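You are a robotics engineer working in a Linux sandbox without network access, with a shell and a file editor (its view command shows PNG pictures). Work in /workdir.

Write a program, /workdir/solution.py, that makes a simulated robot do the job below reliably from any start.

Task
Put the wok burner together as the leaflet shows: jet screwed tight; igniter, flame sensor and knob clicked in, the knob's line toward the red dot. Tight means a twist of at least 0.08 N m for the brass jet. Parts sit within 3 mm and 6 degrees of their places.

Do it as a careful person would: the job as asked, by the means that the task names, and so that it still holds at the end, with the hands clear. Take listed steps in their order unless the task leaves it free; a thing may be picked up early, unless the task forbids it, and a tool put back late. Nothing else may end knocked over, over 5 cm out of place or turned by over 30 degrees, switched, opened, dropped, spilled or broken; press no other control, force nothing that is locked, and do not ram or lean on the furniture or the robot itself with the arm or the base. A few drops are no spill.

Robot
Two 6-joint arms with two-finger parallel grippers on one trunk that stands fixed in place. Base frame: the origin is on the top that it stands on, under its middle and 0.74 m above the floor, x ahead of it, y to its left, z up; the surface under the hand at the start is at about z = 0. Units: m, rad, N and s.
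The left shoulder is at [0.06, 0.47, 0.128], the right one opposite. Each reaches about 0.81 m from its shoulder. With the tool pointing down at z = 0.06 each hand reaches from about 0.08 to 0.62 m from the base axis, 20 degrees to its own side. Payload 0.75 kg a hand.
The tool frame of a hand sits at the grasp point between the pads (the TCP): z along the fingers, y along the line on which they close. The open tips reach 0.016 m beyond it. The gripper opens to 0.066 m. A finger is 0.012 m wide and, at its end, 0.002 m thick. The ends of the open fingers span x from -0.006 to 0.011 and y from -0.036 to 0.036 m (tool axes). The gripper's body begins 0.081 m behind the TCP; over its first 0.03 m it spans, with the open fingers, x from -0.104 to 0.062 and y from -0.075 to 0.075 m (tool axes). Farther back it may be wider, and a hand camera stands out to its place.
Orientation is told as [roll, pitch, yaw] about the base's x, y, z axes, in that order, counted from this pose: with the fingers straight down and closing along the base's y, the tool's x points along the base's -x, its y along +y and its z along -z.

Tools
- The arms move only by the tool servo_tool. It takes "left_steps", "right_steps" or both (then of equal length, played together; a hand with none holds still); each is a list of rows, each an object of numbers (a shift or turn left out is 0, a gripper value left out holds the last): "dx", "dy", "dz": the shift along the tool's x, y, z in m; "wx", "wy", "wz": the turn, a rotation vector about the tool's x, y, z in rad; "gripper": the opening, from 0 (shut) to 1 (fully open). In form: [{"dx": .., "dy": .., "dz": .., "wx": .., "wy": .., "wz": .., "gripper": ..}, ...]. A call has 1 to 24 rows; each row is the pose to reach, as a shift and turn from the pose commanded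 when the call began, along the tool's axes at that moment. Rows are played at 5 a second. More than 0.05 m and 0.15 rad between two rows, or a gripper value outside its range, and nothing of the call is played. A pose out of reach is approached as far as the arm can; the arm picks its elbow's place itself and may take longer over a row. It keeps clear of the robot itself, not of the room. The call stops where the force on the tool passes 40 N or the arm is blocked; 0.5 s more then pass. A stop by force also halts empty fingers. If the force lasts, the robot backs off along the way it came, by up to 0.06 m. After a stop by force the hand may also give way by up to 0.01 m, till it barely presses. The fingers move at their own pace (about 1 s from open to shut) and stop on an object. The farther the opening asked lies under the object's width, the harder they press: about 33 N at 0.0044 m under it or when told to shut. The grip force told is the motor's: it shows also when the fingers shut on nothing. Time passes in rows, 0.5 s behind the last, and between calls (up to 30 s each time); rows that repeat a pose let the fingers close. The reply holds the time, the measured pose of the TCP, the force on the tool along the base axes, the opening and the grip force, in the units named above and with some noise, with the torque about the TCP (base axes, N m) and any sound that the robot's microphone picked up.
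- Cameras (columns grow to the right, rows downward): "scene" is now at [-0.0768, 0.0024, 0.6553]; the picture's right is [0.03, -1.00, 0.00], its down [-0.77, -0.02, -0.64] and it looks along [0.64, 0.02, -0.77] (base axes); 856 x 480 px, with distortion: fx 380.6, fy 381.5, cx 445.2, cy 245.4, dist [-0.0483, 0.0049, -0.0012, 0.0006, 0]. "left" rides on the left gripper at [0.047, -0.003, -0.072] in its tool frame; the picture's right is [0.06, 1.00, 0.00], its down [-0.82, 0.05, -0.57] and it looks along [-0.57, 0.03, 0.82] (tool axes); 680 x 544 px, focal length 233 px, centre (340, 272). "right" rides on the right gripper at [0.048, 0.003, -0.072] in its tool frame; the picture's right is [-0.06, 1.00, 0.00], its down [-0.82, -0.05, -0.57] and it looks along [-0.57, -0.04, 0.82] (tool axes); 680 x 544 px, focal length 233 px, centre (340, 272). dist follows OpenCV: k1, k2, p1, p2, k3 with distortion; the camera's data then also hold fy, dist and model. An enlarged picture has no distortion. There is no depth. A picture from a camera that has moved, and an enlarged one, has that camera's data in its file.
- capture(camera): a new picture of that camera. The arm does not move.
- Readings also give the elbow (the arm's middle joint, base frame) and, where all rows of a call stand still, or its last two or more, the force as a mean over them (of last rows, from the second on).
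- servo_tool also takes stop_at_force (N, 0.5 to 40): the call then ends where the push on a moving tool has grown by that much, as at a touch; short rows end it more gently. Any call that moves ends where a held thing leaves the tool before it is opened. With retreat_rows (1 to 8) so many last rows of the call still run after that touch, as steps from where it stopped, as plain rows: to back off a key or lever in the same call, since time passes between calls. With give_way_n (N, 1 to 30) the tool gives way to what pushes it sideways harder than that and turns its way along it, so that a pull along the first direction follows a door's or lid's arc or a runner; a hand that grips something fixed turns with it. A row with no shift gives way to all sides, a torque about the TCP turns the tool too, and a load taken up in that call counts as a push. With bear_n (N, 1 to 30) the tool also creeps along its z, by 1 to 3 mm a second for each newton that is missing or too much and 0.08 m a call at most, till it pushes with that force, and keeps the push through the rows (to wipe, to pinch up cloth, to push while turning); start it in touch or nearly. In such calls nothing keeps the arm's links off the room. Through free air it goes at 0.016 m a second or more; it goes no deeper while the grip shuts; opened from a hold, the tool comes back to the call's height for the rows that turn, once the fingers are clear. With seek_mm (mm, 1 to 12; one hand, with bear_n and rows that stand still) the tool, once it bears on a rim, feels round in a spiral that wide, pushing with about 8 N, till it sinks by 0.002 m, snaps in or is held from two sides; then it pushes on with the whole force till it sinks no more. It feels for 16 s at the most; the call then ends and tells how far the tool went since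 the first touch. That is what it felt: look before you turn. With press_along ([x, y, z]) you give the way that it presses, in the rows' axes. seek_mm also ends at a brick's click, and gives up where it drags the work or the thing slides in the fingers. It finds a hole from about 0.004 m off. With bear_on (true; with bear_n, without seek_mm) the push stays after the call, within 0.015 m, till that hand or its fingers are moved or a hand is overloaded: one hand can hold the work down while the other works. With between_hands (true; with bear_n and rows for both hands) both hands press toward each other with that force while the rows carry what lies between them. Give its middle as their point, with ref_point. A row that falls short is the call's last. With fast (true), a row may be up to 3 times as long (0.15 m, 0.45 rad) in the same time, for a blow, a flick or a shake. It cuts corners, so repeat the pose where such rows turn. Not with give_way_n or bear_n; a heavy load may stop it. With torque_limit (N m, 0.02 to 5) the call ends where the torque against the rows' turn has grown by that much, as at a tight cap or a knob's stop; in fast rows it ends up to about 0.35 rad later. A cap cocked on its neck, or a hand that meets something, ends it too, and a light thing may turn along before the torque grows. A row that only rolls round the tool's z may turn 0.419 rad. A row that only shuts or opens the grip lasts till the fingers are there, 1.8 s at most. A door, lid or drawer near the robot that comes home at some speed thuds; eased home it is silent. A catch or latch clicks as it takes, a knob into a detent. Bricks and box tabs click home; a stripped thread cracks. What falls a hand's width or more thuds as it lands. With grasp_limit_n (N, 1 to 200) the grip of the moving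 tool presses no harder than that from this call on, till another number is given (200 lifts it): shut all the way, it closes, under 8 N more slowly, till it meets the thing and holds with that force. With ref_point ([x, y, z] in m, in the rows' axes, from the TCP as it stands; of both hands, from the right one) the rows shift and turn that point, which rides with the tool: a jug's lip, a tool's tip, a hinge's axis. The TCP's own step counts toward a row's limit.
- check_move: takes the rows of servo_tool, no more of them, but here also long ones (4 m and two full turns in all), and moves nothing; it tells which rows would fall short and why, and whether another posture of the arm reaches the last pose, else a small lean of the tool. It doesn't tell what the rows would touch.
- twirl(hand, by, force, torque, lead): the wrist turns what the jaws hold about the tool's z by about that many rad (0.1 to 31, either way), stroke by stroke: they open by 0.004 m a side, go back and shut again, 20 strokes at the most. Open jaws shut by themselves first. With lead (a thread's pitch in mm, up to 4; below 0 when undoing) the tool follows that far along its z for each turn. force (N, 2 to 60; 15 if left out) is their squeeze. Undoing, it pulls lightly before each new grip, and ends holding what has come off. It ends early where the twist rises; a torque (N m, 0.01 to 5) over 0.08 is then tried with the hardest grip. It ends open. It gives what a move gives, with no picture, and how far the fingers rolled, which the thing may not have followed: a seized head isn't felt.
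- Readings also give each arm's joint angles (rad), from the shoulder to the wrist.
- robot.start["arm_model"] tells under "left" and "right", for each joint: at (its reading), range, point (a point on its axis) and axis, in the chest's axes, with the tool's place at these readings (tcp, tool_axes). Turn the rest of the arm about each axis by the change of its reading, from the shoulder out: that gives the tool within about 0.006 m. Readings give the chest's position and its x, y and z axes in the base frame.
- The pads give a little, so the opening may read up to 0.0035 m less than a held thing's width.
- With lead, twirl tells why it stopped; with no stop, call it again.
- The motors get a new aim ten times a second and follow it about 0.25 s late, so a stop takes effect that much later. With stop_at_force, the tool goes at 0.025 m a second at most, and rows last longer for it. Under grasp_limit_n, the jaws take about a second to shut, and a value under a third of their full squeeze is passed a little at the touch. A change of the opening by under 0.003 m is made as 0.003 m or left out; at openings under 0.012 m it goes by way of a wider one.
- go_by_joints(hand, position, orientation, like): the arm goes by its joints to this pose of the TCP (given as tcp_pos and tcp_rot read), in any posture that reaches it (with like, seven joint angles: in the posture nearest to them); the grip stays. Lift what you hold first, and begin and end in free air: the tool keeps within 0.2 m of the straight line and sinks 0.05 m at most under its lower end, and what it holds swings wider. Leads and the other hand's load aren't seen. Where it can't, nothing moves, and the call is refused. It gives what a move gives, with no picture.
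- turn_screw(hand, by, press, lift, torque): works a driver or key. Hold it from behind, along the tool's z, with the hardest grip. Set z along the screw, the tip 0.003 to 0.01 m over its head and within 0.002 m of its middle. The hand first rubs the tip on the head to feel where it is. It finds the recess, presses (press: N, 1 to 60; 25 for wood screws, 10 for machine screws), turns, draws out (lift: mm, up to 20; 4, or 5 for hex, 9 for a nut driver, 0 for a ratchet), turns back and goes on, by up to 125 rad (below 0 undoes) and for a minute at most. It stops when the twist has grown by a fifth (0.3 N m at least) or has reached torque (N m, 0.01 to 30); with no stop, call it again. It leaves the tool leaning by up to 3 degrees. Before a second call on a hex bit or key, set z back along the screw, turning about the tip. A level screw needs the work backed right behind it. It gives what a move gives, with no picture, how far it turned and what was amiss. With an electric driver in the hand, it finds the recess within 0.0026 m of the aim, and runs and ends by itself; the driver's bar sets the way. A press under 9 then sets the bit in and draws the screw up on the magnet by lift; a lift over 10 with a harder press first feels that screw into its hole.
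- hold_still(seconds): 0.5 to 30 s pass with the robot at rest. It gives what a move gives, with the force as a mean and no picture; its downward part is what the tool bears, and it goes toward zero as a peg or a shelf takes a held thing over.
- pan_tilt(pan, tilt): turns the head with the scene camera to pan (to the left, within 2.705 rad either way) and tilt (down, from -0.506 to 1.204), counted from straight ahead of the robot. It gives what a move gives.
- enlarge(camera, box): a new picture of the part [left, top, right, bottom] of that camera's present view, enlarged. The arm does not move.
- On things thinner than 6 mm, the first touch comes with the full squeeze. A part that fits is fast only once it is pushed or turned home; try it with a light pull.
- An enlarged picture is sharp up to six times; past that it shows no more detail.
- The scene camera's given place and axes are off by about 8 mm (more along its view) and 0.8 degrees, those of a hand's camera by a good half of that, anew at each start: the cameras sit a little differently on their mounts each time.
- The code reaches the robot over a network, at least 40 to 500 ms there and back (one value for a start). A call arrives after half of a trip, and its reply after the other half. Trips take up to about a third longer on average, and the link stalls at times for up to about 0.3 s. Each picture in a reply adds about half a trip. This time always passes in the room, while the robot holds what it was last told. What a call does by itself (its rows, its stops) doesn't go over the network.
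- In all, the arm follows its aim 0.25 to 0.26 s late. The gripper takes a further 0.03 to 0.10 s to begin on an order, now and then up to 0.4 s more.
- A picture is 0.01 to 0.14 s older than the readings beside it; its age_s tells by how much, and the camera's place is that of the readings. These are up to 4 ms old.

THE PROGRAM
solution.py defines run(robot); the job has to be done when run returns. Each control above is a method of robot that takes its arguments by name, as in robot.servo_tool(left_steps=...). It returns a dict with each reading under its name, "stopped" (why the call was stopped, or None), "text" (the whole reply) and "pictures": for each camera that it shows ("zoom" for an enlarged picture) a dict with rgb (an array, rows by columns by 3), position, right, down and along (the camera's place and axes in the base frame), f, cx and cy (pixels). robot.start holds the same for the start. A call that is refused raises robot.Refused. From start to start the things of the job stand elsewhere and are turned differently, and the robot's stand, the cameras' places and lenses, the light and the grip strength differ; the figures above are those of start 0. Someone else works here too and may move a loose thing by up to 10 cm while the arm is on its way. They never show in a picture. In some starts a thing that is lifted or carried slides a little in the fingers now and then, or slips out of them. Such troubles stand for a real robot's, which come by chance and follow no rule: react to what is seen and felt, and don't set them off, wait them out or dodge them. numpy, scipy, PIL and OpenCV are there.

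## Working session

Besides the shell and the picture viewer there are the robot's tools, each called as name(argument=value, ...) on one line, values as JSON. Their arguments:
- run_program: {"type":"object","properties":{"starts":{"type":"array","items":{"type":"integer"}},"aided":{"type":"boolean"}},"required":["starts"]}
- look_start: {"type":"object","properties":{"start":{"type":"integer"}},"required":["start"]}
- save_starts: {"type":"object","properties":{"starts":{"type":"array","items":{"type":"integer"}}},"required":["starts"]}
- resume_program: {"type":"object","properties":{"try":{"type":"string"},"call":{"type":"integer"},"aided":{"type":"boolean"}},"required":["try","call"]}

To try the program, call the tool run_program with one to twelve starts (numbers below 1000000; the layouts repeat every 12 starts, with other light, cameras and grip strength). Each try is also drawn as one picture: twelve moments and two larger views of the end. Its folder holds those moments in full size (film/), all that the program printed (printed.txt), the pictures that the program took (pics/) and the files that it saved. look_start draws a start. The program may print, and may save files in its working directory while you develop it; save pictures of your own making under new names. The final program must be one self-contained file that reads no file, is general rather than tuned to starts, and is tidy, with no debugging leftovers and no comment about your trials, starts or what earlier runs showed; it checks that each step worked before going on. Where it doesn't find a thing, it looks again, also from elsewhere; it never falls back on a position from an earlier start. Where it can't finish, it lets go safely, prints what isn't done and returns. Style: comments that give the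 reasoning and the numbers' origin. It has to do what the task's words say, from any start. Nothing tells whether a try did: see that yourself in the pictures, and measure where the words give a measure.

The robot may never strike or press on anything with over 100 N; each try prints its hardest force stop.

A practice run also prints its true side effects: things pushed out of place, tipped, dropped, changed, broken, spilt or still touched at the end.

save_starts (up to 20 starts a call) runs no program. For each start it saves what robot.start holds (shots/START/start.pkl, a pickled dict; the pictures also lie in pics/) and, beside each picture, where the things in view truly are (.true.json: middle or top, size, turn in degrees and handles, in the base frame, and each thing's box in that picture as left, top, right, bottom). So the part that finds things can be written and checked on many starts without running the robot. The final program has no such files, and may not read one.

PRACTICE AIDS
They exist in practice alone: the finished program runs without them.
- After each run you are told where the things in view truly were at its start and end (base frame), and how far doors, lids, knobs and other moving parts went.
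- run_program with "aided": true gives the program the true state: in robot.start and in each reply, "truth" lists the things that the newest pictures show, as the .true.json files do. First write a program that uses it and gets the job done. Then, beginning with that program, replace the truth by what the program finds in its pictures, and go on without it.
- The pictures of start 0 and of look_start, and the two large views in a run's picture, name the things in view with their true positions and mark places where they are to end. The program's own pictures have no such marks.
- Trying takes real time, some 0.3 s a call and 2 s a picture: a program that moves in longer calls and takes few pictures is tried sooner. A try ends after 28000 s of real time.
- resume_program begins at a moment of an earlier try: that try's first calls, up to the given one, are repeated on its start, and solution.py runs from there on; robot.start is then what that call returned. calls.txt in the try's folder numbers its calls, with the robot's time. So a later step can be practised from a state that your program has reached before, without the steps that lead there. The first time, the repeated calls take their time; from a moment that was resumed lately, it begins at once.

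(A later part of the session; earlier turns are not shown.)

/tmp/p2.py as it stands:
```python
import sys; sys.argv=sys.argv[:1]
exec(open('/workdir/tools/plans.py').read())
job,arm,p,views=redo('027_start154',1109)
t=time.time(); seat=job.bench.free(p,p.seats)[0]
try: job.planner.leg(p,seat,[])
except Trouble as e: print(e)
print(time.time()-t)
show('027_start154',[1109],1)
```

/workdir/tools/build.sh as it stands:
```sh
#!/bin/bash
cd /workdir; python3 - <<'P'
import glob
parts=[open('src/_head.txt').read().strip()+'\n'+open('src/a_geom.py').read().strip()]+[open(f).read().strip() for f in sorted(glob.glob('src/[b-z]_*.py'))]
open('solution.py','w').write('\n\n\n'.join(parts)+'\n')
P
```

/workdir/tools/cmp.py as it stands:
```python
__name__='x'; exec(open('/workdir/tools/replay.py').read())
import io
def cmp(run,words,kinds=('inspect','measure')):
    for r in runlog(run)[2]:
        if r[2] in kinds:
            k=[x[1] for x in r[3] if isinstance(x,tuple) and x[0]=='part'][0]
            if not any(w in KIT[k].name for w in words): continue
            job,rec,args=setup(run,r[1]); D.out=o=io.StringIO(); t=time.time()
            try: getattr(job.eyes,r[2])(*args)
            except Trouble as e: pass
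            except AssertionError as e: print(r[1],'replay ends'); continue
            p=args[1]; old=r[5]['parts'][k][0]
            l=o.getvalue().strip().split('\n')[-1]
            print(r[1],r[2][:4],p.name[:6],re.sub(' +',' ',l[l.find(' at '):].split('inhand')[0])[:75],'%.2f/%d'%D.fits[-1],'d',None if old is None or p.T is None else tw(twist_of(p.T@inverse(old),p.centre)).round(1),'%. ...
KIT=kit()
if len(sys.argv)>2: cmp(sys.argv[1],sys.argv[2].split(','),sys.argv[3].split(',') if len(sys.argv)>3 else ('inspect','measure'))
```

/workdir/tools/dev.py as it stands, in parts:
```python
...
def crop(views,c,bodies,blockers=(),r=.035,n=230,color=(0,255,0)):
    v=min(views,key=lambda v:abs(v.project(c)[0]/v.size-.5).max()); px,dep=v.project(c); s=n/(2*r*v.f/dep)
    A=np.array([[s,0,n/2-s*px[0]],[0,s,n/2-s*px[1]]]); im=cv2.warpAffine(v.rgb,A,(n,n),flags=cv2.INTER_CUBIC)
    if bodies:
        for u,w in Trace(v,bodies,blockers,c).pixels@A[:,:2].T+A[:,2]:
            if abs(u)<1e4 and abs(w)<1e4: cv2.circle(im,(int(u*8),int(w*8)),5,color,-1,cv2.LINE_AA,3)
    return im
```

```bash
cd /workdir && (python3 tools/cmp.py 028_start163 disc,support,jet,ign,sensor,crown,knob,bezel inspect > /tmp/c1.txt 2>&1 & python3 tools/cmp.py 028_start156 sensor inspect > /tmp/c2.txt 2>&1 & python3 tools/plans.py 0,4,5 support,head > /tmp/c3.txt 2>&1 & python3 /tmp/p2.py > /tmp/c4.txt 2>&1; wait); cut -c1-170 /tmp/c1.txt; head -20 /tmp/c2.txt | cut -c1-170; cut -c1-250 /tmp/c3.txt /tmp/c4.txt; nproc
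```

```text
75 insp jet  at [-202.5 -191.9 -56.8] tilt 0.1 yaw -46.2 ERR [ 0.6 -1.4 -0.3] tilt 0/0  0.86/204 d [-0.   0.   0.   0.   0.1 -0. ] 0.3s
78 insp jet  at [-202.5 -192. -56.7] tilt 0.1 yaw -46.2 ERR [ 0.6 -1.4 -0.2] tilt 0/0 0 0.86/194 d [-0.3  0.3  0.5 -0.3 -0.1 -0. ] 0.3s
174 insp ignite  at [ -48.2 -283.1 -39.4] tilt 90.0 yaw -77.3 ERR [ 2.3 -1.3 -0.5] tilt 90/ 0.65/175 d [-0.1  0.1 -0.9 -0.2  2.1  0.5] 0.3s
176 insp ignite  at [ -46.9 -282.5 -39.1] tilt 90.0 yaw 30.0 ERR [ 3.6 -0.9 0. ] tilt 90/90 0.57/160 d [-0. -0.  0.  0. -0. -0.] 0.3s
179 insp ignite  at [ -46.8 -282.5 -39.3] tilt 90.0 yaw 30.0 ERR [ 3.8 -0.9 -0.2] tilt 90/9 0.69/156 d [-0.  -0.   0.  -0.   0.1 -0. ] 0.2s
290 insp flame   at [-178.1 -335. -39.2] tilt 90.0 yaw 135.3 ERR [ 3.1 -1.1 -0.3] tilt 90/9 0.66/175 d [ 0.  -0.   0.  -0.  -0.1 -0. ] 0.2s
293 insp flame   at [-178. -335.2 -39.2] tilt 90.1 yaw 148.2 ERR [ 3.1 -1.3 -0.3] tilt 90/9 0.71/172 d [-0.   0.  -0.1  0.1  0.2  0. ] 0.1s
527 insp crown  at [ 25.6 -419.5 -45. ] tilt 0.1 yaw 70.2 ERR [ 3.4 -0.3 -0. ] tilt 0/0 0. 0.86/404 d [-0.  -0.   0.  -0.1 -0.1 -0. ] 0.1s
530 insp crown  at [ 25.7 -419.4 -45.2] tilt 0.1 yaw 70.2 ERR [ 3.5 -0.2 -0.2] tilt 0/0 0. 0.84/395 d [ 0.   0.  -0.   0.1 -0.  -0. ] 0.1s
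568 insp centre  at [ -51.1 -225.4 -44.8] tilt 0.0 yaw 53.1 ERR [ 1.5 -1. -0. ] tilt 0/0 0. 0.76/236 d [ 0.2 -0.1 -1.6 -0.6 -7.2  0. ] 0.2s
571 insp centre  at [ -52.3 -225. -42. ] tilt 12.5 yaw 53.3 ERR [ 1.7 -1. 2.6] tilt 12/0 0. 0.74/236 d [-0.  0.  0. -0. -0.  0.] 0.2s
594 insp centre  at [ -53.6 -228.3 -44.9] tilt 0.4 yaw 52.8 ERR [ 1.7 -0.7 -0.1] tilt 0/0 0 0.43/291 d [0. 0. 0. 0. 0. 0.] 0.2s
596 insp centre  at [ -53.9 -228.2 -44.8] tilt 1.0 yaw 100.0 ERR [ 1.5 -0.4 -0.1] tilt 1/0  0.63/264 d [0. 0. 0. 0. 0. 0.] 0.2s
599 insp centre  at [ -53.6 -228.9 -44.6] tilt 1.0 yaw 100.0 ERR [ 1.7 -1.2 0.1] tilt 1/0 0 0.72/258 d [-0.   0.  -0.   0.1  0.  -0. ] 0.2s
641 insp pan su  at [ 107.3 -370.5 -46.3] tilt 0.0 yaw -0.4 ERR [ 2.5 0.7 -1.3] tilt 0/0 0. 0.91/86 d [-0.4  0.8  0.1  1.1  0.9  0. ] 0.1s
644 insp pan su  at [ 108.5 -372.1 -45.7] tilt 1.4 yaw -0.4 ERR [ 2.9 -0.2 -1.1] tilt 1/0 0 0.91/86 d [-0.3  0.1  0.1  0.2  0.7  0. ] 0.1s
697 insp pan su  at [-76.9 -76.2 -1.3] tilt 0.4 yaw -135.2 ERR [ 0.5 -0.3 -1.3] tilt 0/0 0. 0.85/86 d [-0.   0.3 -0.1  0.6 -0.1 -0. ] 0.1s
700 insp pan su  at [-77. -76.8 -1. ] tilt 0.5 yaw -135.1 ERR [ 0.4 -0.4 -1.2] tilt 0/0 0.8 0.83/86 d [-0.5 -0.   0.2 -0.1  1.  -0.2] 0.1s
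746 insp pan su  at [ 107.5 -310.5 -45.8] tilt 0.4 yaw -0.2 ERR [ 1.9 0.3 -0.9] tilt 0/0 0. 0.84/150 d [ 0.  0.  0.  0. -0. -0.] 0.1s
749 insp pan su  at [ 107.4 -310.6 -45.8] tilt 0.4 yaw -0.2 ERR [ 1.9 0.2 -0.8] tilt 0/0 0. 0.88/150 d [-0.1 -0.   0.  -0.1 -0.6 -0. ] 0.1s
793 insp pan su  at [-76.2 -76.3 -1.3] tilt 0.1 yaw -135.9 ERR [ 0.2 -0.6 -1.3] tilt 0/0 0. 0.81/127 d [ 0.1 -0.4 -0.1 -0.7 -0.1 -0.1] 0.1s
796 insp pan su  at [-76.4 -75.5 -1.2] tilt 0.8 yaw -135.8 ERR [ 0.1 -0.2 -1. ] tilt 1/0 0. 0.89/98 d [-0.2 -0.4  1.3  1.1 -1.3 -0.3] 0.1s
855 insp pan su  at [ 108.4 -250.3 -45.3] tilt 0.0 yaw -0.6 ERR [ 2.3 1.5 -0.4] tilt 0/0 0. 0.72/132 d [0.  0.3 0.1 0.6 0.1 0. ] 0.1s
858 insp pan su  at [ 108.3 -252.3 -45.1] tilt 7.6 yaw -0.2 ERR [ 2.3 0.5 -0.6] tilt 8/6 0. 0.59/134 d [ 0.  0.  0. -0. -0.  0.] 0.1s
871 insp pan su  at [ 102.6 -246.8 -50.5] tilt 4.7 yaw 0.7 ERR [-0.5 2.8 -4.1] tilt 5/6 0.7 0.67/144 d [-0.  0.  0.  0.  0.  0.] 0.1s
873 insp pan su  at [ 107.7 -251.4 -45.3] tilt 5.7 yaw -0.2 ERR [ 2.2 0.2 -0.3] tilt 6/6 0. 0.81/149 d [-0.  0.  0.  0.  0.  0.] 0.1s
876 insp pan su  at [ 107.8 -251.2 -45.4] tilt 5.7 yaw -0.2 ERR [ 2.2 0.3 -0.4] tilt 6/6 0. 0.85/149 d [ 0.3  0.1  0.2  0.2 -0.4 -0. ] 0.1s
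896 insp pan su  at [ 111.5 -248. -45.6] tilt 3.5 yaw -0.7 ERR [ 3.7 2.5 -1.9] tilt 3/0 0.8 0.43/135 d [ 0. -0.  0.  0. -0.  0.] 0.1s
898 insp pan su  at [ 108.2 -251.3 -45.6] tilt 1.4 yaw -0.0 ERR [ 2.2 1.2 -0.6] tilt 1/0 0. 0.46/128 d [ 0.  0. -0.  0.  0. -0.] 0.1s
901 insp pan su  at [ 108.3 -253. -45.5] tilt 7.1 yaw 0.4 ERR [ 2.5 0.3 -0.8] tilt 7/5 0.79 0.62/109 d [0. 0. 0. 0. 0. 0.] 0.1s
955 insp pan su  at [ 107.4 -190.3 -45.9] tilt 0.0 yaw -0.2 ERR [ 0.8 1.4 -0.9] tilt 0/0 0. 0.84/152 d [ 0.3 -0.1  0.2 -0.1  0.3  0.1] 0.1s
958 insp pan su  at [ 107.2 -190.5 -45.9] tilt 0.3 yaw -0.2 ERR [ 0.4 1.3 -1. ] tilt 0/0 0. 0.88/152 d [-0.  -0.  -0.  -0.   0.1  0. ] 0.1s
996 insp bezel  at [ -42.1 -374.9 -37.3] tilt 0.1 yaw 26.4 ERR [ 3.4 -0.5 -0.8] tilt 0/0 0 0.84/278 d [ 0.1  0.1 -0.7 -0.5  0.4 -0. ] 0.1s
999 insp bezel  at [ -42. -375.3 -36.9] tilt 0.6 yaw 26.4 ERR [ 3.5 -0.9 -0.4] tilt 1/0 0. 0.85/281 d [ 0.  -0.   0.2  0.1 -0.2 -0. ] 0.1s
1058 insp knob  at [-205.4 -293.3 -57.1] tilt 0.2 yaw 164.2 ERR [ 3. -1.7 -0. ] tilt 0/0 0 0.83/242 d [-0.  -0.   0.  -0.1  0.   0. ] 0.5s
1061 insp knob  at [-205.4 -293.1 -56.9] tilt 0.2 yaw 164.1 ERR [ 3. -1.5 0.2] tilt 0/0 0. 0.84/296 d [-0.1 -0.   0.1 -0.2  0.6  0.2] 0.5s
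355 insp flame   at [-153.8 -425.8 -38.1] tilt 114.3 yaw -104.9 ERR [-3.9 -0.2 0.4] tilt 11 0.64/168 d [ 0.   0.1  0.5  1.4 -0.5  0.1] 0.3s
358 insp flame   at [-153.7 -425.5 -39.7] tilt 112.8 yaw -104.9 ERR [-4. -0.1 -0.7] tilt 11 0.66/168 d [ 0.  -0.  -0.8 -0.2  0.1  0. ] 0.3s
381 insp flame   at [-153.4 -425.7 -39.2] tilt 113.1 yaw -104.9 ERR [-3.7 -0.3 -0.4] tilt 1 0.72/147 d [-0.  -0.2 -0.3 -0.3  0.1 -0.1] 0.3s
447 insp flame   at [-154. -425.8 -38.8] tilt 113.4 yaw -105.5 ERR [-4.2 -0.3 0. ] tilt 113 0.72/159 d [ 0.   0.1  0.5  0.8 -0.3  0. ] 0.3s
450 insp flame   at [-153.8 -425.7 -39.2] tilt 112.6 yaw -105.6 ERR [-4. -0.4 -0.2] tilt 11 0.72/166 d [ 0.   0.   0.   0.1 -0.   0. ] 0.3s
464 insp flame   at [-153.4 -425.6 -39.3] tilt 112.5 yaw -105.6 ERR [-3.7 -0.3 -0.3] tilt 1 0.70/148 d [-0.  -0.2 -0.  -0.8  0.4 -0.2] 0.2s
533 insp flame   at [-153.7 -425.6 -39.2] tilt 113.4 yaw -105.6 ERR [-3.9 -0.2 -0.5] tilt 1 0.71/159 d [ 0.   0.2  0.4  0.8 -0.3  0. ] 0.1s
536 insp flame   at [-153.7 -425.7 -39.2] tilt 112.5 yaw -105.6 ERR [-4. -0.4 -0.1] tilt 11 0.70/166 d [-0. -0. -0. -0.  0.  0.] 0.1s
550 insp flame   at [-153.3 -425.9 -39.6] tilt 112.6 yaw -105.6 ERR [-3.7 -0.6 -0.6] tilt 1 0.72/148 d [-0.  -0.5 -0.6 -0.7  0.3 -0.2] 0.1s
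620 insp flame   at [-153.5 -425.4 -39.1] tilt 113.3 yaw -105.6 ERR [-3.8 -0.1 -0.3] tilt 1 0.65/169 d [ 0.   0.   0.2  0.5 -0.2  0. ] 0.1s
623 insp flame   at [-153.6 -425.6 -39. ] tilt 112.8 yaw -105.6 ERR [-3.9 -0.2 -0.1] tilt 1 0.66/168 d [-0. -0.  0.  0. -0.  0.] 0.1s
642 insp flame   at [-153.5 -425.9 -39.6] tilt 112.9 yaw -105.6 ERR [-3.8 -0.5 -0.6] tilt 1 0.72/148 d [-0.  -0.4 -0.5 -0.5  0.2 -0.1] 0.1s
711 insp flame   at [-153.6 -425.7 -38.9] tilt 113.4 yaw -105.6 ERR [-3.8 -0.3 -0.1] tilt 1 0.71/159 d [ 0.   0.1  0.5  0.8 -0.3  0. ] 0.1s
714 insp flame   at [-153.5 -426. -39.4] tilt 112.5 yaw -105.6 ERR [-3.8 -0.7 -0.3] tilt 11 0.70/166 d [ 0.   0.   0.   0.1 -0.   0. ] 0.1s
728 insp flame   at [-153.5 -425.6 -39.3] tilt 112.5 yaw -105.6 ERR [-3.8 -0.3 -0.2] tilt 1 0.71/148 d [-0.  -0.1  0.  -0.8  0.3 -0.2] 0.1s
799 insp flame   at [-153.6 -425.5 -39.1] tilt 113.3 yaw -105.7 ERR [-3.8 -0.1 -0.3] tilt 1 0.65/169 d [ 0.   0.   0.3  0.5 -0.2  0. ] 0.1s
802 insp flame   at [-153.7 -425.6 -39.1] tilt 112.8 yaw -105.7 ERR [-4. -0.3 -0.1] tilt 11 0.67/168 d [-0. -0.  0. -0.  0. -0.] 0.1s
821 insp flame   at [-153.4 -425.9 -39.7] tilt 112.8 yaw -105.7 ERR [-3.7 -0.5 -0.7] tilt 1 0.71/148 d [-0.  -0.4 -0.4 -0.5  0.2 -0.1] 0.1s
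893 insp flame   at [-153.8 -425.6 -39. ] tilt 113.3 yaw -105.8 ERR [-4. -0.2 -0.2] tilt 11 0.66/167 d [ 0.   0.   0.3  0.6 -0.2  0. ] 0.1s
896 insp flame   at [-153.7 -425.6 -39.1] tilt 112.7 yaw -105.8 ERR [-4. -0.2 -0.1] tilt 11 0.67/168 d [-0.  -0.   0.  -0.1  0.   0. ] 0.1s
LAYOUT 0
LAYOUT 4
LAYOUT 5
1109     0    seen_at right [-0.  -0.   1.5 -0.  -0.  -0. ] left [-0.1 -0.   1.2  0.   0.   0. ]
1109     0 inspect right pan support at [ 101.4 -209.7  -40. ] tilt 89.6 yaw -42.8 ERR [4.3 0.9 0.3] tilt 90/90 0.84/105 0.22/105 0.83/106 (0.2s) 
1109     0 leg pan support n10 tot 6.7 room [ 7. 12.] | R th-68 [lean22 c1.5] [lean-68 c2.2]  (0.4s) 
0.8278520107269287
1109     0    seen_at right [-0.  -0.   1.5 -0.  -0.  -0. ] left [-0.1 -0.   1.2  0.   0.   0. ]
1109     0 inspect right pan support at [ 101.4 -209.7  -40. ] tilt 89.6 yaw -42.8 ERR [4.3 0.9 0.3] tilt 90/90 0.84/105 0.22/105 0.83/106 (0.2s) 
2
```

```bash
cd /workdir && (python3 tools/plans.py 0,1,2,3,4,5 support head ring > /tmp/c3.txt 2>&1 & python3 tools/plans.py 6,7,8,9,10,11 support head ring > /tmp/c4.txt 2>&1; wait); cut -c1-200 /tmp/c3.txt /tmp/c4.txt | grep -v ring; grep -c '!!' /tmp/c3.txt /tmp/c4.txt
```

```text
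LAYOUT 0
   burner head n2 tot 3.1 room [12. 12.] | L th7 [lean7 c0.0] [lean8 c0.0] 0.7s [10, 9] 0.4s
   pan support n50 tot 6.3 room [12. 12.] | R th-0 [lean0 c0.0] [-76. -76.   0.][lean0 c0.1] | L th-7 [lean-8 c0.1] [lean-8 c0.0] 0.8s [13, 32] 0.6s
   pan support n8 tot 6.3 room [12. 12.] | R th-38 [lean-38 c0.7] [lean-38 c2.6] 0.3s [18, 12] 0.4s
   pan support n8 tot 7.1 room [12. 12.] | R th7 [lean8 c0.1] [-76. -76.   0.][lean8 c0.0] | L th30 [lean30 c0.4] [lean30 c0.5] 0.3s [16, 21] 0.5s
   pan support n2 tot 3.2 room [12. 12.] | R th7 [lean8 c0.2] [lean8 c0.0] 0.3s [16, 20] 0.4s
LAYOUT 1
   burner head n63 tot 3.7 room [12. 12.] | L th-7 [lean-8 c0.1] [lean-8 c0.6] 1.2s [17, 35] 0.8s
   pan support n2 tot 4.8 room [12. 12.] | R th30 [lean30 c0.3] [lean30 c1.5] 0.3s [12, 22] 0.6s
   pan support n2 tot 4.6 room [12. 12.] | R th38 [lean38 c0.9] [lean38 c0.7] 0.3s [13, 12] 0.4s
   pan support n2 tot 4.3 room [12. 12.] | R th-7 [lean-8 c0.2] [lean-8 c1.2] 0.2s [17, 9] 0.3s
   pan support n2 tot 3.1 room [12. 12.] | R th-0 [lean0 c0.1] [lean0 c0.0] 0.3s [16, 20] 0.3s
LAYOUT 2
   burner head n2 tot 3.0 room [12. 12.] | L th-0 [lean-0 c0.0] [lean0 c0.0] 0.6s [10, 9] 0.4s
   pan support n42 tot 6.6 room [12. 12.] | R th7 [lean8 c0.2] [-76. -76.   0.][lean8 c0.1] | L th-15 [lean-15 c0.2] [lean-15 c0.1] 0.6s [16, 21] 0.4s
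   pan support n12 tot 6.4 room [12. 12.] | R th7 [lean8 c0.2] [-76. -76.   0.][lean8 c0.1] | L th-0 [lean0 c0.1] [lean0 c0.1] 0.4s [16, 21] 0.5s
   pan support n6 tot 7.5 room [12. 12.] | R th7 [lean8 c0.8] [-76. -76.   0.][lean8 c0.1] | L th23 [lean23 c0.3] [lean23 c0.4] 0.3s [17, 21] 0.7s
   pan support n2 tot 6.7 room [12. 12.] | R th-0 [lean0 c2.4] [lean0 c1.2] 0.3s [16, 20] 0.3s
LAYOUT 3
   burner head n14 tot 3.4 room [12. 12.] | L th15 [lean15 c0.2] [lean15 c0.2] 0.7s [10, 14] 0.4s
   pan support n2 tot 4.7 room [12. 12.] | R th30 [lean30 c0.4] [lean30 c1.3] 0.2s [11, 23] 0.8s
   pan support n2 tot 4.2 room [12. 12.] | R th30 [lean30 c0.3] [lean30 c0.9] 0.2s [12, 13] 0.4s
   pan support n8 tot 3.3 room [12. 12.] | R th15 [lean15 c0.1] [lean15 c0.2] 0.3s [12, 9] 0.3s
   pan support n2 tot 3.1 room [12. 12.] | R th-0 [lean0 c0.1] [lean0 c0.0] 0.3s [17, 20] 0.3s
LAYOUT 4
   burner head n8 tot 3.2 room [12. 12.] | L th15 [lean15 c0.1] [lean15 c0.1] 0.6s [11, 9] 0.4s
   pan support n50 tot 9.6 room [12. 12.] | R th-0 [lean0 c0.1] [-76. -76.   0.][lean0 c0.0] | R th-45 [lean-45 c1.4] [lean-45 c2.0] 0.7s [15, 21] 0.4s
   pan support n2 tot 5.0 room [12. 12.] | R th45 [lean45 c1.3] [lean45 c0.8] 0.2s [18, 12] 0.4s
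   pan support n24 tot 7.3 room [12. 12.] | R th-45 [lean-45 c1.3] [lean-45 c3.0] 0.4s [25, 45] 1.4s
   pan support n2 tot 3.1 room [12. 12.] | R th-0 [lean0 c0.1] [lean0 c0.0] 0.2s [15, 20] 0.3s
LAYOUT 5
   burner head n31 tot 3.4 room [12. 12.] | L th15 [lean15 c0.3] [lean15 c0.1] 0.9s [11, 9] 0.4s
   pan support n42 tot 9.2 room [12. 12.] | R th-0 [lean0 c0.4] [-76. -76.   0.][lean0 c0.0] | L th-23 [lean-23 c2.2] [lean-23 c0.6] 0.6s [15, 21] 0.4s
   pan support n4 tot 7.0 room [12. 12.] | R th-45 [lean-45 c1.1] [lean-45 c2.8] 0.3s [19, 12] 0.4s
   pan support n6 tot 8.2 room [12. 12.] | R th-0 [lean0 c0.1] [-76. -76.   0.][lean0 c0.0] | L th38 [lean38 c1.6] [lean38 c0.4] 0.3s [15, 21] 0.4s
   pan support n2 tot 3.2 room [12. 12.] | R th-0 [lean0 c0.1] [lean0 c0.0] 0.3s [15, 20] 0.3s
LAYOUT 6
   burner head n8 tot 3.1 room [12. 12.] | L th-0 [lean-0 c0.0] [lean0 c0.0] 0.7s [10, 9] 0.4s
   pan support n42 tot 6.3 room [12. 12.] | R th7 [lean8 c0.2] [-76. -76.   0.][lean8 c0.1] | L th-0 [lean0 c0.1] [lean0 c0.0] 0.7s [16, 21] 0.4s
   pan support n10 tot 6.4 room [12. 12.] | R th7 [lean8 c0.2] [-76. -76.   0.][lean8 c0.1] | L th-0 [lean0 c0.1] [lean0 c0.1] 0.4s [16, 21] 0.5s
   pan support n2 tot 6.5 room [12. 12.] | R th-45 [lean-45 c1.3] [lean-45 c2.2] 0.3s [24, 45] 1.5s
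   pan support n12 tot 7.9 room [12. 12.] | R th15 [lean15 c0.1] [ 108. -370.  -45.][lean15 c0.8] | R th7 [lean8 c0.9] [lean8 c0.1] 0.3s [14, 7] 0.2s
LAYOUT 7
   burner head n4 tot 3.1 room [12. 12.] | L th7 [lean7 c0.0] [lean8 c0.0] 0.6s [10, 9] 0.4s
   pan support n50 tot 6.5 room [12. 12.] | R th-0 [lean0 c0.0] [-76. -76.   0.][lean0 c0.1] | L th-15 [lean-15 c0.3] [lean-15 c0.1] 0.7s [13, 32] 0.6s
   pan support n12 tot 6.7 room [12. 12.] | R th-0 [lean0 c0.0] [-76. -76.   0.][lean0 c0.1] | L th-15 [lean-15 c0.3] [lean-15 c0.2] 0.4s [13, 35] 1.2s
   pan support n20 tot 7.0 room [12. 12.] | R th7 [lean8 c0.1] [-76. -76.   0.][lean8 c0.0] | L th30 [lean30 c0.4] [lean30 c0.4] 0.4s [16, 21] 0.5s
   pan support n4 tot 3.2 room [12. 12.] | R th7 [lean8 c0.1] [lean8 c0.0] 0.3s [16, 20] 0.4s
LAYOUT 8
   burner head n23 tot 3.2 room [12. 12.] | L th7 [lean7 c0.1] [lean8 c0.0] 0.8s [17, 14] 0.5s
   pan support n44 tot 7.9 room [12. 12.] | R th-15 [lean-15 c0.1] [-76. -76.   0.][lean-15 c0.9] | L th-23 [lean-23 c0.8] [lean-23 c0.2] 0.6s [14, 36] 1.5s
   pan support n10 tot 7.2 room [12. 12.] | R th7 [lean8 c0.2] [-76. -76.   0.][lean8 c0.0] | L th23 [lean23 c0.4] [lean23 c0.6] 0.3s [16, 21] 0.5s
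   pan support n4 tot 7.0 room [12. 12.] | R th7 [lean8 c0.2] [-76. -76.   0.][lean8 c0.0] | L th30 [lean30 c0.4] [lean30 c0.4] 0.3s [16, 21] 0.5s
   pan support n2 tot 3.6 room [12. 12.] | R th-0 [lean0 c0.1] [lean0 c0.5] 0.2s [16, 20] 0.3s
LAYOUT 9
   burner head n92 tot 4.3 room [12. 12.] | L th-23 [lean-23 c0.2] [lean-23 c1.0] 1.5s [20, 36] 1.1s
   pan support n2 tot 6.6 room [12. 12.] | R th30 [lean30 c0.3] [lean30 c3.2] 0.3s [12, 23] 0.8s
   pan support n2 tot 5.5 room [12. 12.] | R th38 [lean38 c1.0] [lean38 c1.5] 0.2s [13, 12] 0.4s
   pan support n2 tot 6.3 room [12. 12.] | R th-30 [lean-30 c0.5] [lean-30 c2.8] 0.2s [18, 9] 0.3s
   pan support n2 tot 3.1 room [12. 12.] | R th-0 [lean0 c0.1] [lean0 c0.0] 0.2s [16, 20] 0.3s
LAYOUT 10
   burner head n4 tot 3.1 room [12. 12.] | L th7 [lean7 c0.0] [lean8 c0.0] 0.6s [10, 9] 0.4s
   pan support n42 tot 6.3 room [12. 12.] | R th7 [lean8 c0.2] [-76. -76.   0.][lean8 c0.0] | L th-0 [lean0 c0.1] [lean0 c0.0] 0.6s [15, 21] 0.5s
   pan support n12 tot 6.5 room [12. 12.] | R th7 [lean8 c0.2] [-76. -76.   0.][lean8 c0.0] | L th-7 [lean-8 c0.1] [lean-8 c0.2] 0.4s [16, 21] 0.5s
   pan support n6 tot 6.8 room [12. 12.] | R th7 [lean8 c0.2] [-76. -76.   0.][lean8 c0.0] | L th23 [lean23 c0.3] [lean23 c0.2] 0.3s [16, 21] 0.5s
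   pan support n6 tot 5.0 room [12. 12.] | R th-0 [lean0 c1.2] [lean0 c0.8] 0.3s [15, 20] 0.3s
LAYOUT 11
   burner head n80 tot 3.8 room [12. 12.] | L th15 [lean15 c0.2] [lean15 c0.6] 1.4s [10, 14] 0.5s
   pan support n2 tot 3.4 room [12. 12.] | R th15 [lean15 c0.1] [lean15 c0.3] 0.2s [12, 22] 0.6s
   pan support n2 tot 4.0 room [12. 12.] | R th30 [lean30 c0.6] [lean30 c0.4] 0.2s [12, 13] 0.3s
   pan support n2 tot 3.3 room [12. 12.] | R th-7 [lean-8 c0.2] [lean-8 c0.1] 0.2s [17, 9] 0.3s
   pan support n2 tot 3.2 room [12. 12.] | R th-0 [lean0 c0.1] [lean0 c0.0] 0.2s [16, 20] 0.3s
/tmp/c3.txt:0
/tmp/c4.txt:0
```

```bash
cd /workdir && cp -r src bak/src_029 && tools/build.sh && wc solution.py && python3 -c "import solution" && cat tools/sol_dev.py tools/sum.sh
```

```text
  2329  14943 116568 solution.py
exec(open('/workdir/tools/dev.py').read()); exec(open('/workdir/tools/hooks.py').read())
def run(robot):
    job=devjob(robot); D.maxtrouble=8
    try: job.work()
    except (Stop,Lost) as e: say('END',e)
#!/bin/bash
for d in ${@:-$(/workdir/tools/last.sh)}; do echo "$(basename $d): done $(grep -c DONE $d/out.txt), calls/t $(tail -1 $d/out.txt | cut -c1-10) $(grep '====' $d/out.txt | tail -1 | sed 's/.*======== //' | cut -c1-36)"; grep -h "RECOVER\| put .*!!\|survey [a-z]" $d/out.txt | sed 's/<run_path>.//; s/ [01]\.[0-9]*\/[0-9]*//g; s/; the commanded pose.*//' | cut -c1-${W:-170}; done
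```

run_program(starts=[168,169])

```text
start 168: the program ran to its end; ended at 1525 s after 1138 calls; force stops 0; side effects: none; picture: runs/029_start168/film.png
truly, at the start (base frame, m): grey mixing tube middle [0.274, 0.262, 0.022], turned -40.0 degrees; grey burner head middle [0.428, 0.256, 0.02], turned -93.0 degrees; large brass flame ring middle [0.423, 0.433, 0.015], turned 141.0 degrees; black cover ring middle [0.249, 0.425, 0.015], turned 109.0 degrees; small brass crown middle [0.303, -0.154, 0.018], turned -93.0 degrees; black centre disc middle [0.299, -0.239, 0.015], turned -93.0 degrees; black pan support arm middle [0.433, -0.15, 0.048], turned -3.0 degrees; black pan support arm middle [0.431, -0.21, 0.048], turned -3.0 degrees; black pan support arm middle [0.428, -0.27, 0.048], turned -3.0 degrees; black pan support arm middle [0.425, -0.33, 0.048], turned -3.0 degrees; green bezel middle [0.3, -0.329, 0.019], turned -93.0 degrees; brass jet middle [0.201, -0.178, 0.017], turned -89.0 degrees; white igniter middle [0.247, -0.155, 0.015], turned -96.0 degrees; copper flame sensor middle [0.18, -0.39, 0.006], turned -96.0 degrees; black control knob middle [0.135, -0.27, 0.008], turned 133.0 degrees; steel burner base middle [0.347, 0.044, 0.041], turned -93.0 degrees
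truly, at the end (base frame, m): grey mixing tube middle [0.36, 0.044, 0.067], turned -50.0 degrees; grey burner head middle [0.361, 0.043, 0.084], turned -92.0 degrees; large brass flame ring middle [0.36, 0.044, 0.092], turned 169.0 degrees; black cover ring middle [0.36, 0.043, 0.099], turned 86.0 degrees; small brass crown middle [0.36, 0.043, 0.095], turned 79.0 degrees; black centre disc middle [0.36, 0.044, 0.104], turned -151.0 degrees; black pan support arm middle [0.298, -0.012, 0.093], turned -138.0 degrees; black pan support arm middle [0.416, -0.018, 0.093], turned -48.0 degrees; black pan support arm middle [0.422, 0.1, 0.093], turned 42.0 degrees; black pan support arm middle [0.304, 0.105, 0.093], turned 133.0 degrees; green bezel middle [0.245, 0.049, 0.056], turned -133.0 degrees; white igniter middle [0.363, 0.113, 0.076], turned 67.0 degrees; copper flame sensor middle [0.356, -0.025, 0.076], turned 47.0 degrees; black control knob middle [0.245, 0.049, 0.07], turned -93.0 degrees
The wok burner is put together.

start 169: the program ran to its end; ended at 1068 s after 1135 calls; force stops 0; side effects: none; picture: runs/029_start169/film.png
truly, at the start (base frame, m): grey mixing tube middle [0.161, 0.212, 0.015], turned 65.0 degrees; grey burner head middle [0.421, 0.197, 0.019], turned -88.0 degrees; large brass flame ring middle [0.371, 0.375, 0.014], turned 107.0 degrees; black cover ring middle [0.222, 0.336, 0.013], turned 82.0 degrees; small brass crown middle [0.334, -0.199, 0.016], turned 172.0 degrees; black centre disc middle [0.371, -0.3, 0.014], turned 41.0 degrees; black pan support arm middle [0.462, -0.207, 0.046], turned 2.0 degrees; black pan support arm middle [0.464, -0.267, 0.046], turned 2.0 degrees; black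 pan support arm middle [0.466, -0.327, 0.046], turned 2.0 degrees; black pan support arm middle [0.469, -0.387, 0.046], turned 2.0 degrees; green bezel middle [0.344, -0.397, 0.018], turned -88.0 degrees; brass jet middle [0.164, -0.091, 0.004], turned -74.0 degrees; white igniter middle [0.327, -0.443, 0.013], turned 12.0 degrees; copper flame sensor middle [0.18, -0.323, 0.001], turned 136.0 degrees; black control knob middle [0.268, -0.467, 0.013], turned 96.0 degrees; steel burner base middle [0.359, -0.021, 0.039], turned -88.0 degrees
truly, at the end (base frame, m): grey mixing tube middle [0.371, -0.02, 0.065], turned -145.0 degrees; grey burner head middle [0.37, -0.02, 0.083], turned 153.0 degrees; large brass flame ring middle [0.371, -0.021, 0.091], turned -50.0 degrees; black cover ring middle [0.371, -0.02, 0.097], turned -72.0 degrees; small brass crown middle [0.371, -0.02, 0.093], turned 13.0 degrees; black centre disc middle [0.371, -0.021, 0.103], turned -127.0 degrees; black pan support arm middle [0.315, -0.081, 0.091], turned -133.0 degrees; black pan support arm middle [0.432, -0.077, 0.091], turned -43.0 degrees; black pan support arm middle [0.427, 0.04, 0.091], turned 47.0 degrees; black pan support arm middle [0.311, 0.036, 0.091], turned 137.0 degrees; green bezel middle [0.256, -0.024, 0.055], turned -72.0 degrees; brass jet middle [0.371, -0.02, 0.065], turned 132.0 degrees; white igniter middle [0.369, 0.049, 0.075], turned -54.0 degrees; copper flame sensor middle [0.374, -0.089, 0.075], turned -84.0 degrees; black control knob middle [0.257, -0.025, 0.069], turned -89.0 degrees
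The wok burner is put together.
```

View /workdir/runs/029_start169/film.png

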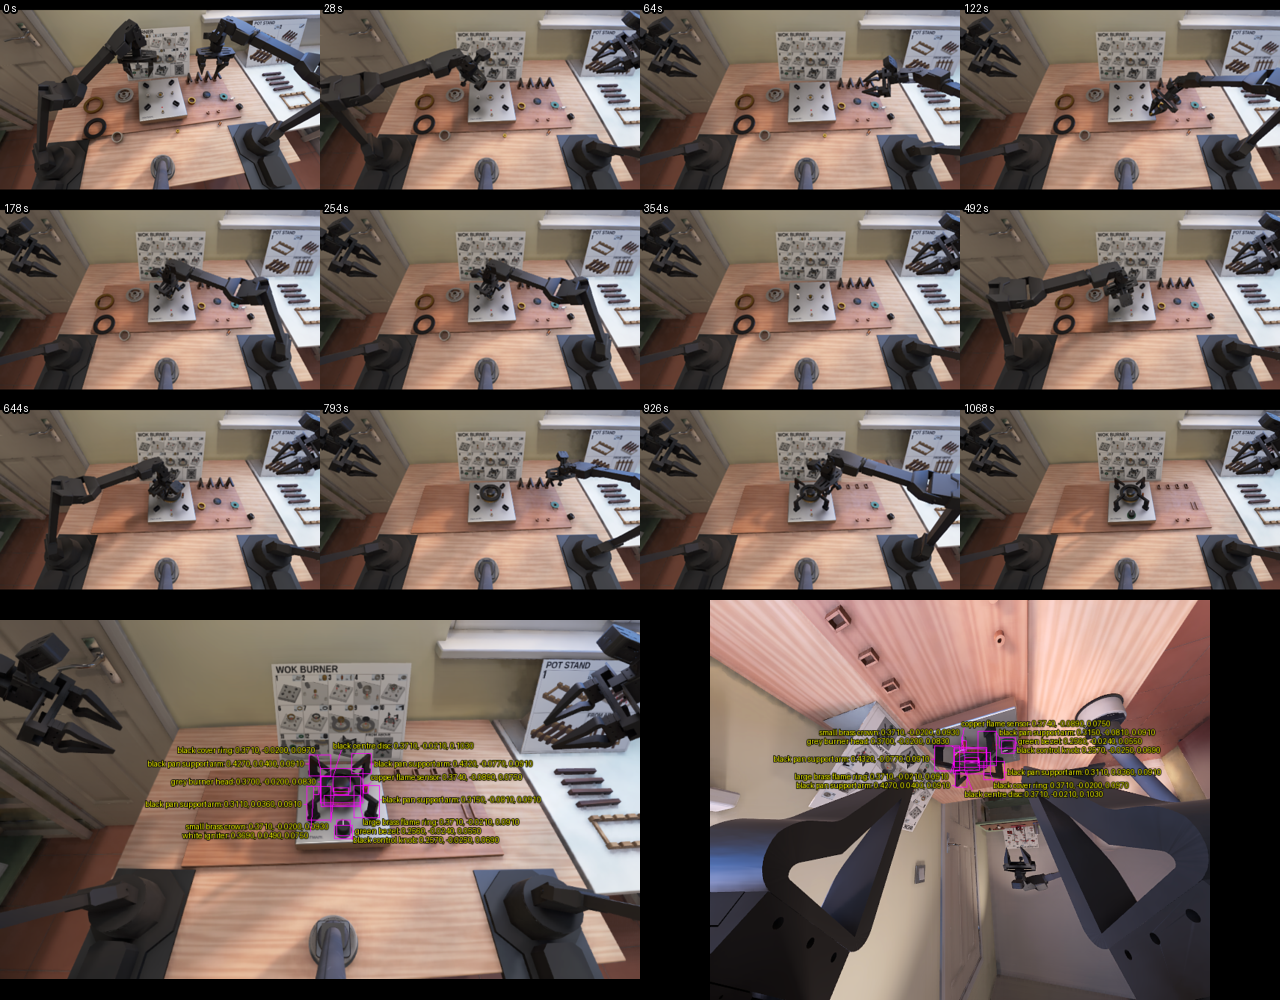

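```bash
cd /workdir && cp solution.py bak/solution_029.py; ls runs/029_start169 runs/029_start169/film; ls runs/029_start169/pics | wc -l; find . -iname "*leaf*" | head; df -h /workdir | tail -1; ls runs | head -30
```

```text
runs/029_start169:
calls.txt
film
film.png
pics
printed.txt
solution.py

runs/029_start169/film:
00_0s.png
01_28s.png
02_64s.png
03_122s.png
04_178s.png
05_254s.png
06_354s.png
07_492s.png
08_644s.png
09_793s.png
10_926s.png
11_1068s.png
862
/dev/vda        252G  8.6G   73G  11% /
002_start0
004_start0
005_start0
006_start0
007_start121
007_start131
008_start120
008_start122
008_start123
008_start124
008_start125
008_start126
008_start127
008_start128
008_start129
008_start130
009_start120
010_start120
011_start120
012_start120
013_start120
014_start120
015_start120
015_start125
015_start127
016_start120
016_start127
017_start127
018_start127
019_start120
```

```bash
cd /workdir && ls runs/002_start0 runs/002_start0/pics | head -50; cat runs/002_start0/calls.txt | cut -c1-150 | head -30; ls runs/029_start169/pics | tail -12
```

```text
runs/002_start0:
calls.txt
film
film.png
pics
printed.txt
solution.py

runs/002_start0/pics:
000_left.json
000_left.png
000_right.json
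000_right.png
000_scene.json
000_scene.png
003_scene.json
003_scene.png
004_zoom.json
004_zoom.png
005_zoom.json
005_zoom.png
006_zoom.json
006_zoom.png
007_zoom.json
007_zoom.png
008_zoom.json
008_zoom.png
009_zoom.json
009_zoom.png
010_zoom.json
010_zoom.png
011_zoom.json
011_zoom.png
012_zoom.json
012_zoom.png
013_zoom.json
013_zoom.png
014_zoom.json
014_zoom.png
015_zoom.json
015_zoom.png
1 2.2 s go_by_joints
2 4.5 s go_by_joints
3 4.5 s capture
4 4.7 s enlarge
5 4.8 s enlarge
6 5.0 s enlarge
7 5.2 s enlarge
8 5.3 s enlarge
9 5.5 s enlarge
10 5.6 s enlarge
11 5.8 s enlarge
12 5.9 s enlarge
13 6.1 s enlarge
14 6.2 s enlarge
15 6.4 s enlarge
983_zoom.json
983_zoom.png
986_zoom.json
986_zoom.png
992_right.json
992_right.png
993_zoom.json
993_zoom.png
994_zoom.json
994_zoom.png
995_zoom.json
995_zoom.png
```

```bash
cd /workdir && cat runs/002_start0/solution.py; python3 - <<'P'
from PIL import Image
import glob
fs=sorted(glob.glob('runs/002_start0/pics/0[01][0-9]_zoom.png'))
W=Image.new('RGB',(4*428,3*240))
for i,f in enumerate(fs[:12]):
    im=Image.open(f); print(f,im.size); im.thumbnail((428,240)); W.paste(im,((i%4)*428,(i//4)*240))
W.save('/tmp/a.png')
P
ls runs/029_start169/pics | sort -n | tail -12
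```

```text
import numpy as np, pickle
from PIL import Image
def run(robot):
    print(dir(robot))
    r=robot.go_by_joints(hand='left',position=[0.25,0.55,0.35],orientation=[0,0,0]); print(r['text'])
    r=robot.go_by_joints(hand='right',position=[0.25,-0.55,0.35],orientation=[0,0,0]); print(r['text'])
    r=robot.capture(camera='scene'); print(r['text']); print(r.keys())
    print(r.get('truth'))
    boxes=[[370,70,570,225],[375,85,475,160],[465,85,565,160],[375,150,475,225],[465,150,565,225],
       [350,210,505,355],[380,240,490,330],[510,200,640,260],[510,280,650,365],[590,350,690,415],[195,220,370,355],[295,215,375,280]]
    for b in boxes:
        r=robot.enlarge(camera='scene',box=b)
        p=r['pictures']['zoom']
        print(r['text'],{a:(b if a!='rgb' else b.shape) for a,b in p.items()})
runs/002_start0/pics/004_zoom.png (856, 479)
runs/002_start0/pics/005_zoom.png (856, 479)
runs/002_start0/pics/006_zoom.png (856, 479)
runs/002_start0/pics/007_zoom.png (856, 479)
runs/002_start0/pics/008_zoom.png (856, 479)
runs/002_start0/pics/009_zoom.png (856, 479)
runs/002_start0/pics/010_zoom.png (856, 479)
runs/002_start0/pics/011_zoom.png (856, 479)
runs/002_start0/pics/012_zoom.png (856, 479)
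runs/002_start0/pics/013_zoom.png (856, 479)
runs/002_start0/pics/014_zoom.png (856, 479)
runs/002_start0/pics/015_zoom.png (856, 479)
1164_zoom.json
1164_zoom.png
1165_zoom.json
1165_zoom.png
1185_right.json
1185_right.png
1186_zoom.json
1186_zoom.png
1187_zoom.json
1187_zoom.png
1188_zoom.json
1188_zoom.png
```

View /tmp/a.png

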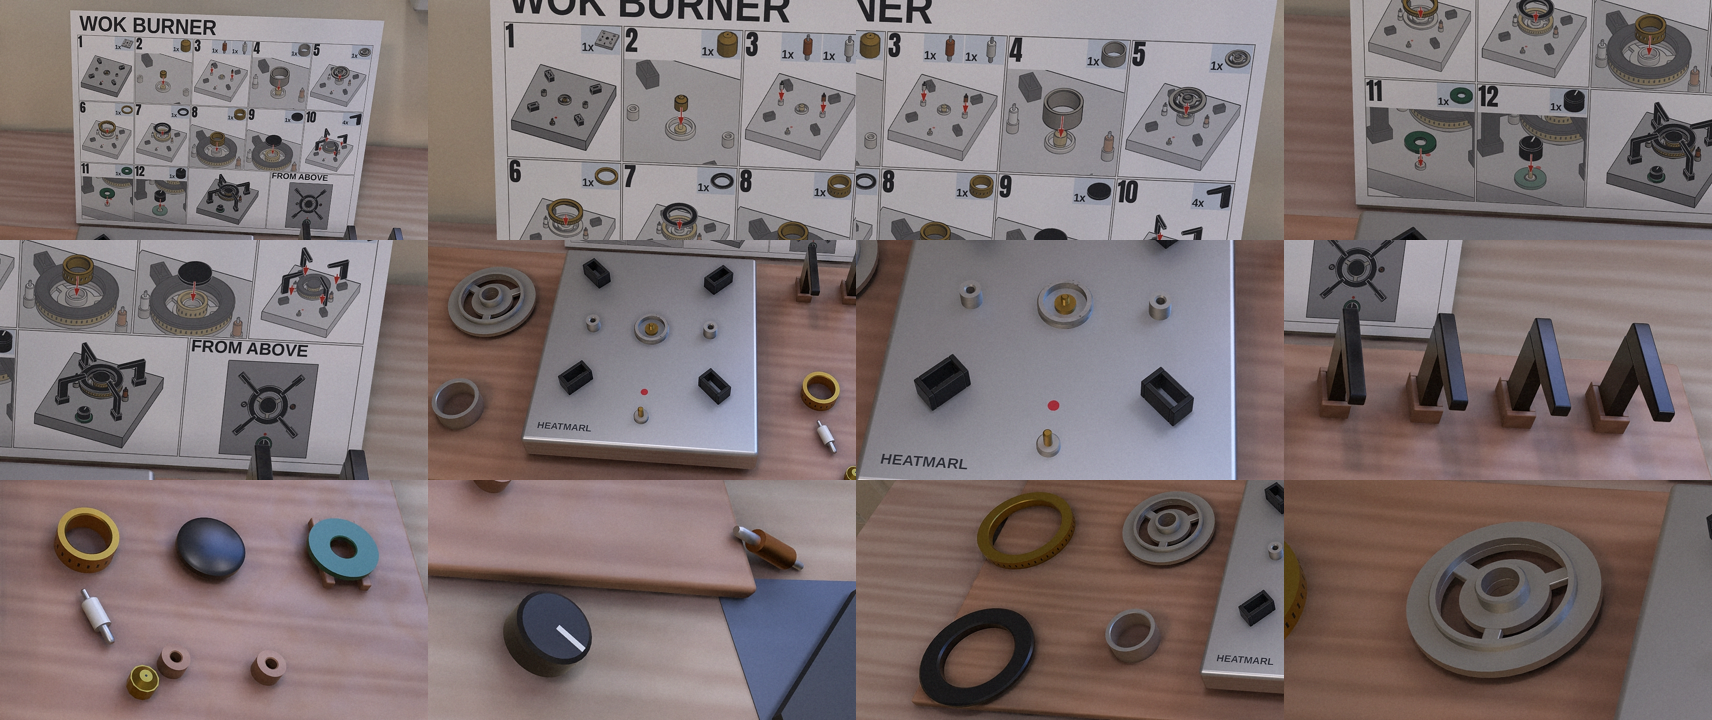

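```bash
cd /workdir && python3 - <<'P'
from PIL import Image
import glob,json,numpy as np,re
W=Image.new('RGB',(4*428,4*240))
for i,s in enumerate(range(156,168)):
    fs=sorted(glob.glob(f'runs/028_start{s}/pics/0[01][0-9]_zoom.png'))
    im=Image.open(fs[4]); w,h=im.size; im=im.crop((w*0.2,0,w*0.8,h*0.6)); im.thumbnail((428,240)); W.paste(im,((i%4)*428,(i//4)*240))
for i,n in enumerate(('1185_right','1186_zoom','1187_zoom','1188_zoom')):
    im=Image.open(f'runs/029_start169/pics/{n}.png'); im.thumbnail((428,240)); W.paste(im,(i*428,720))
W.save('/tmp/a.png')
P
```

```text
(no output)
```

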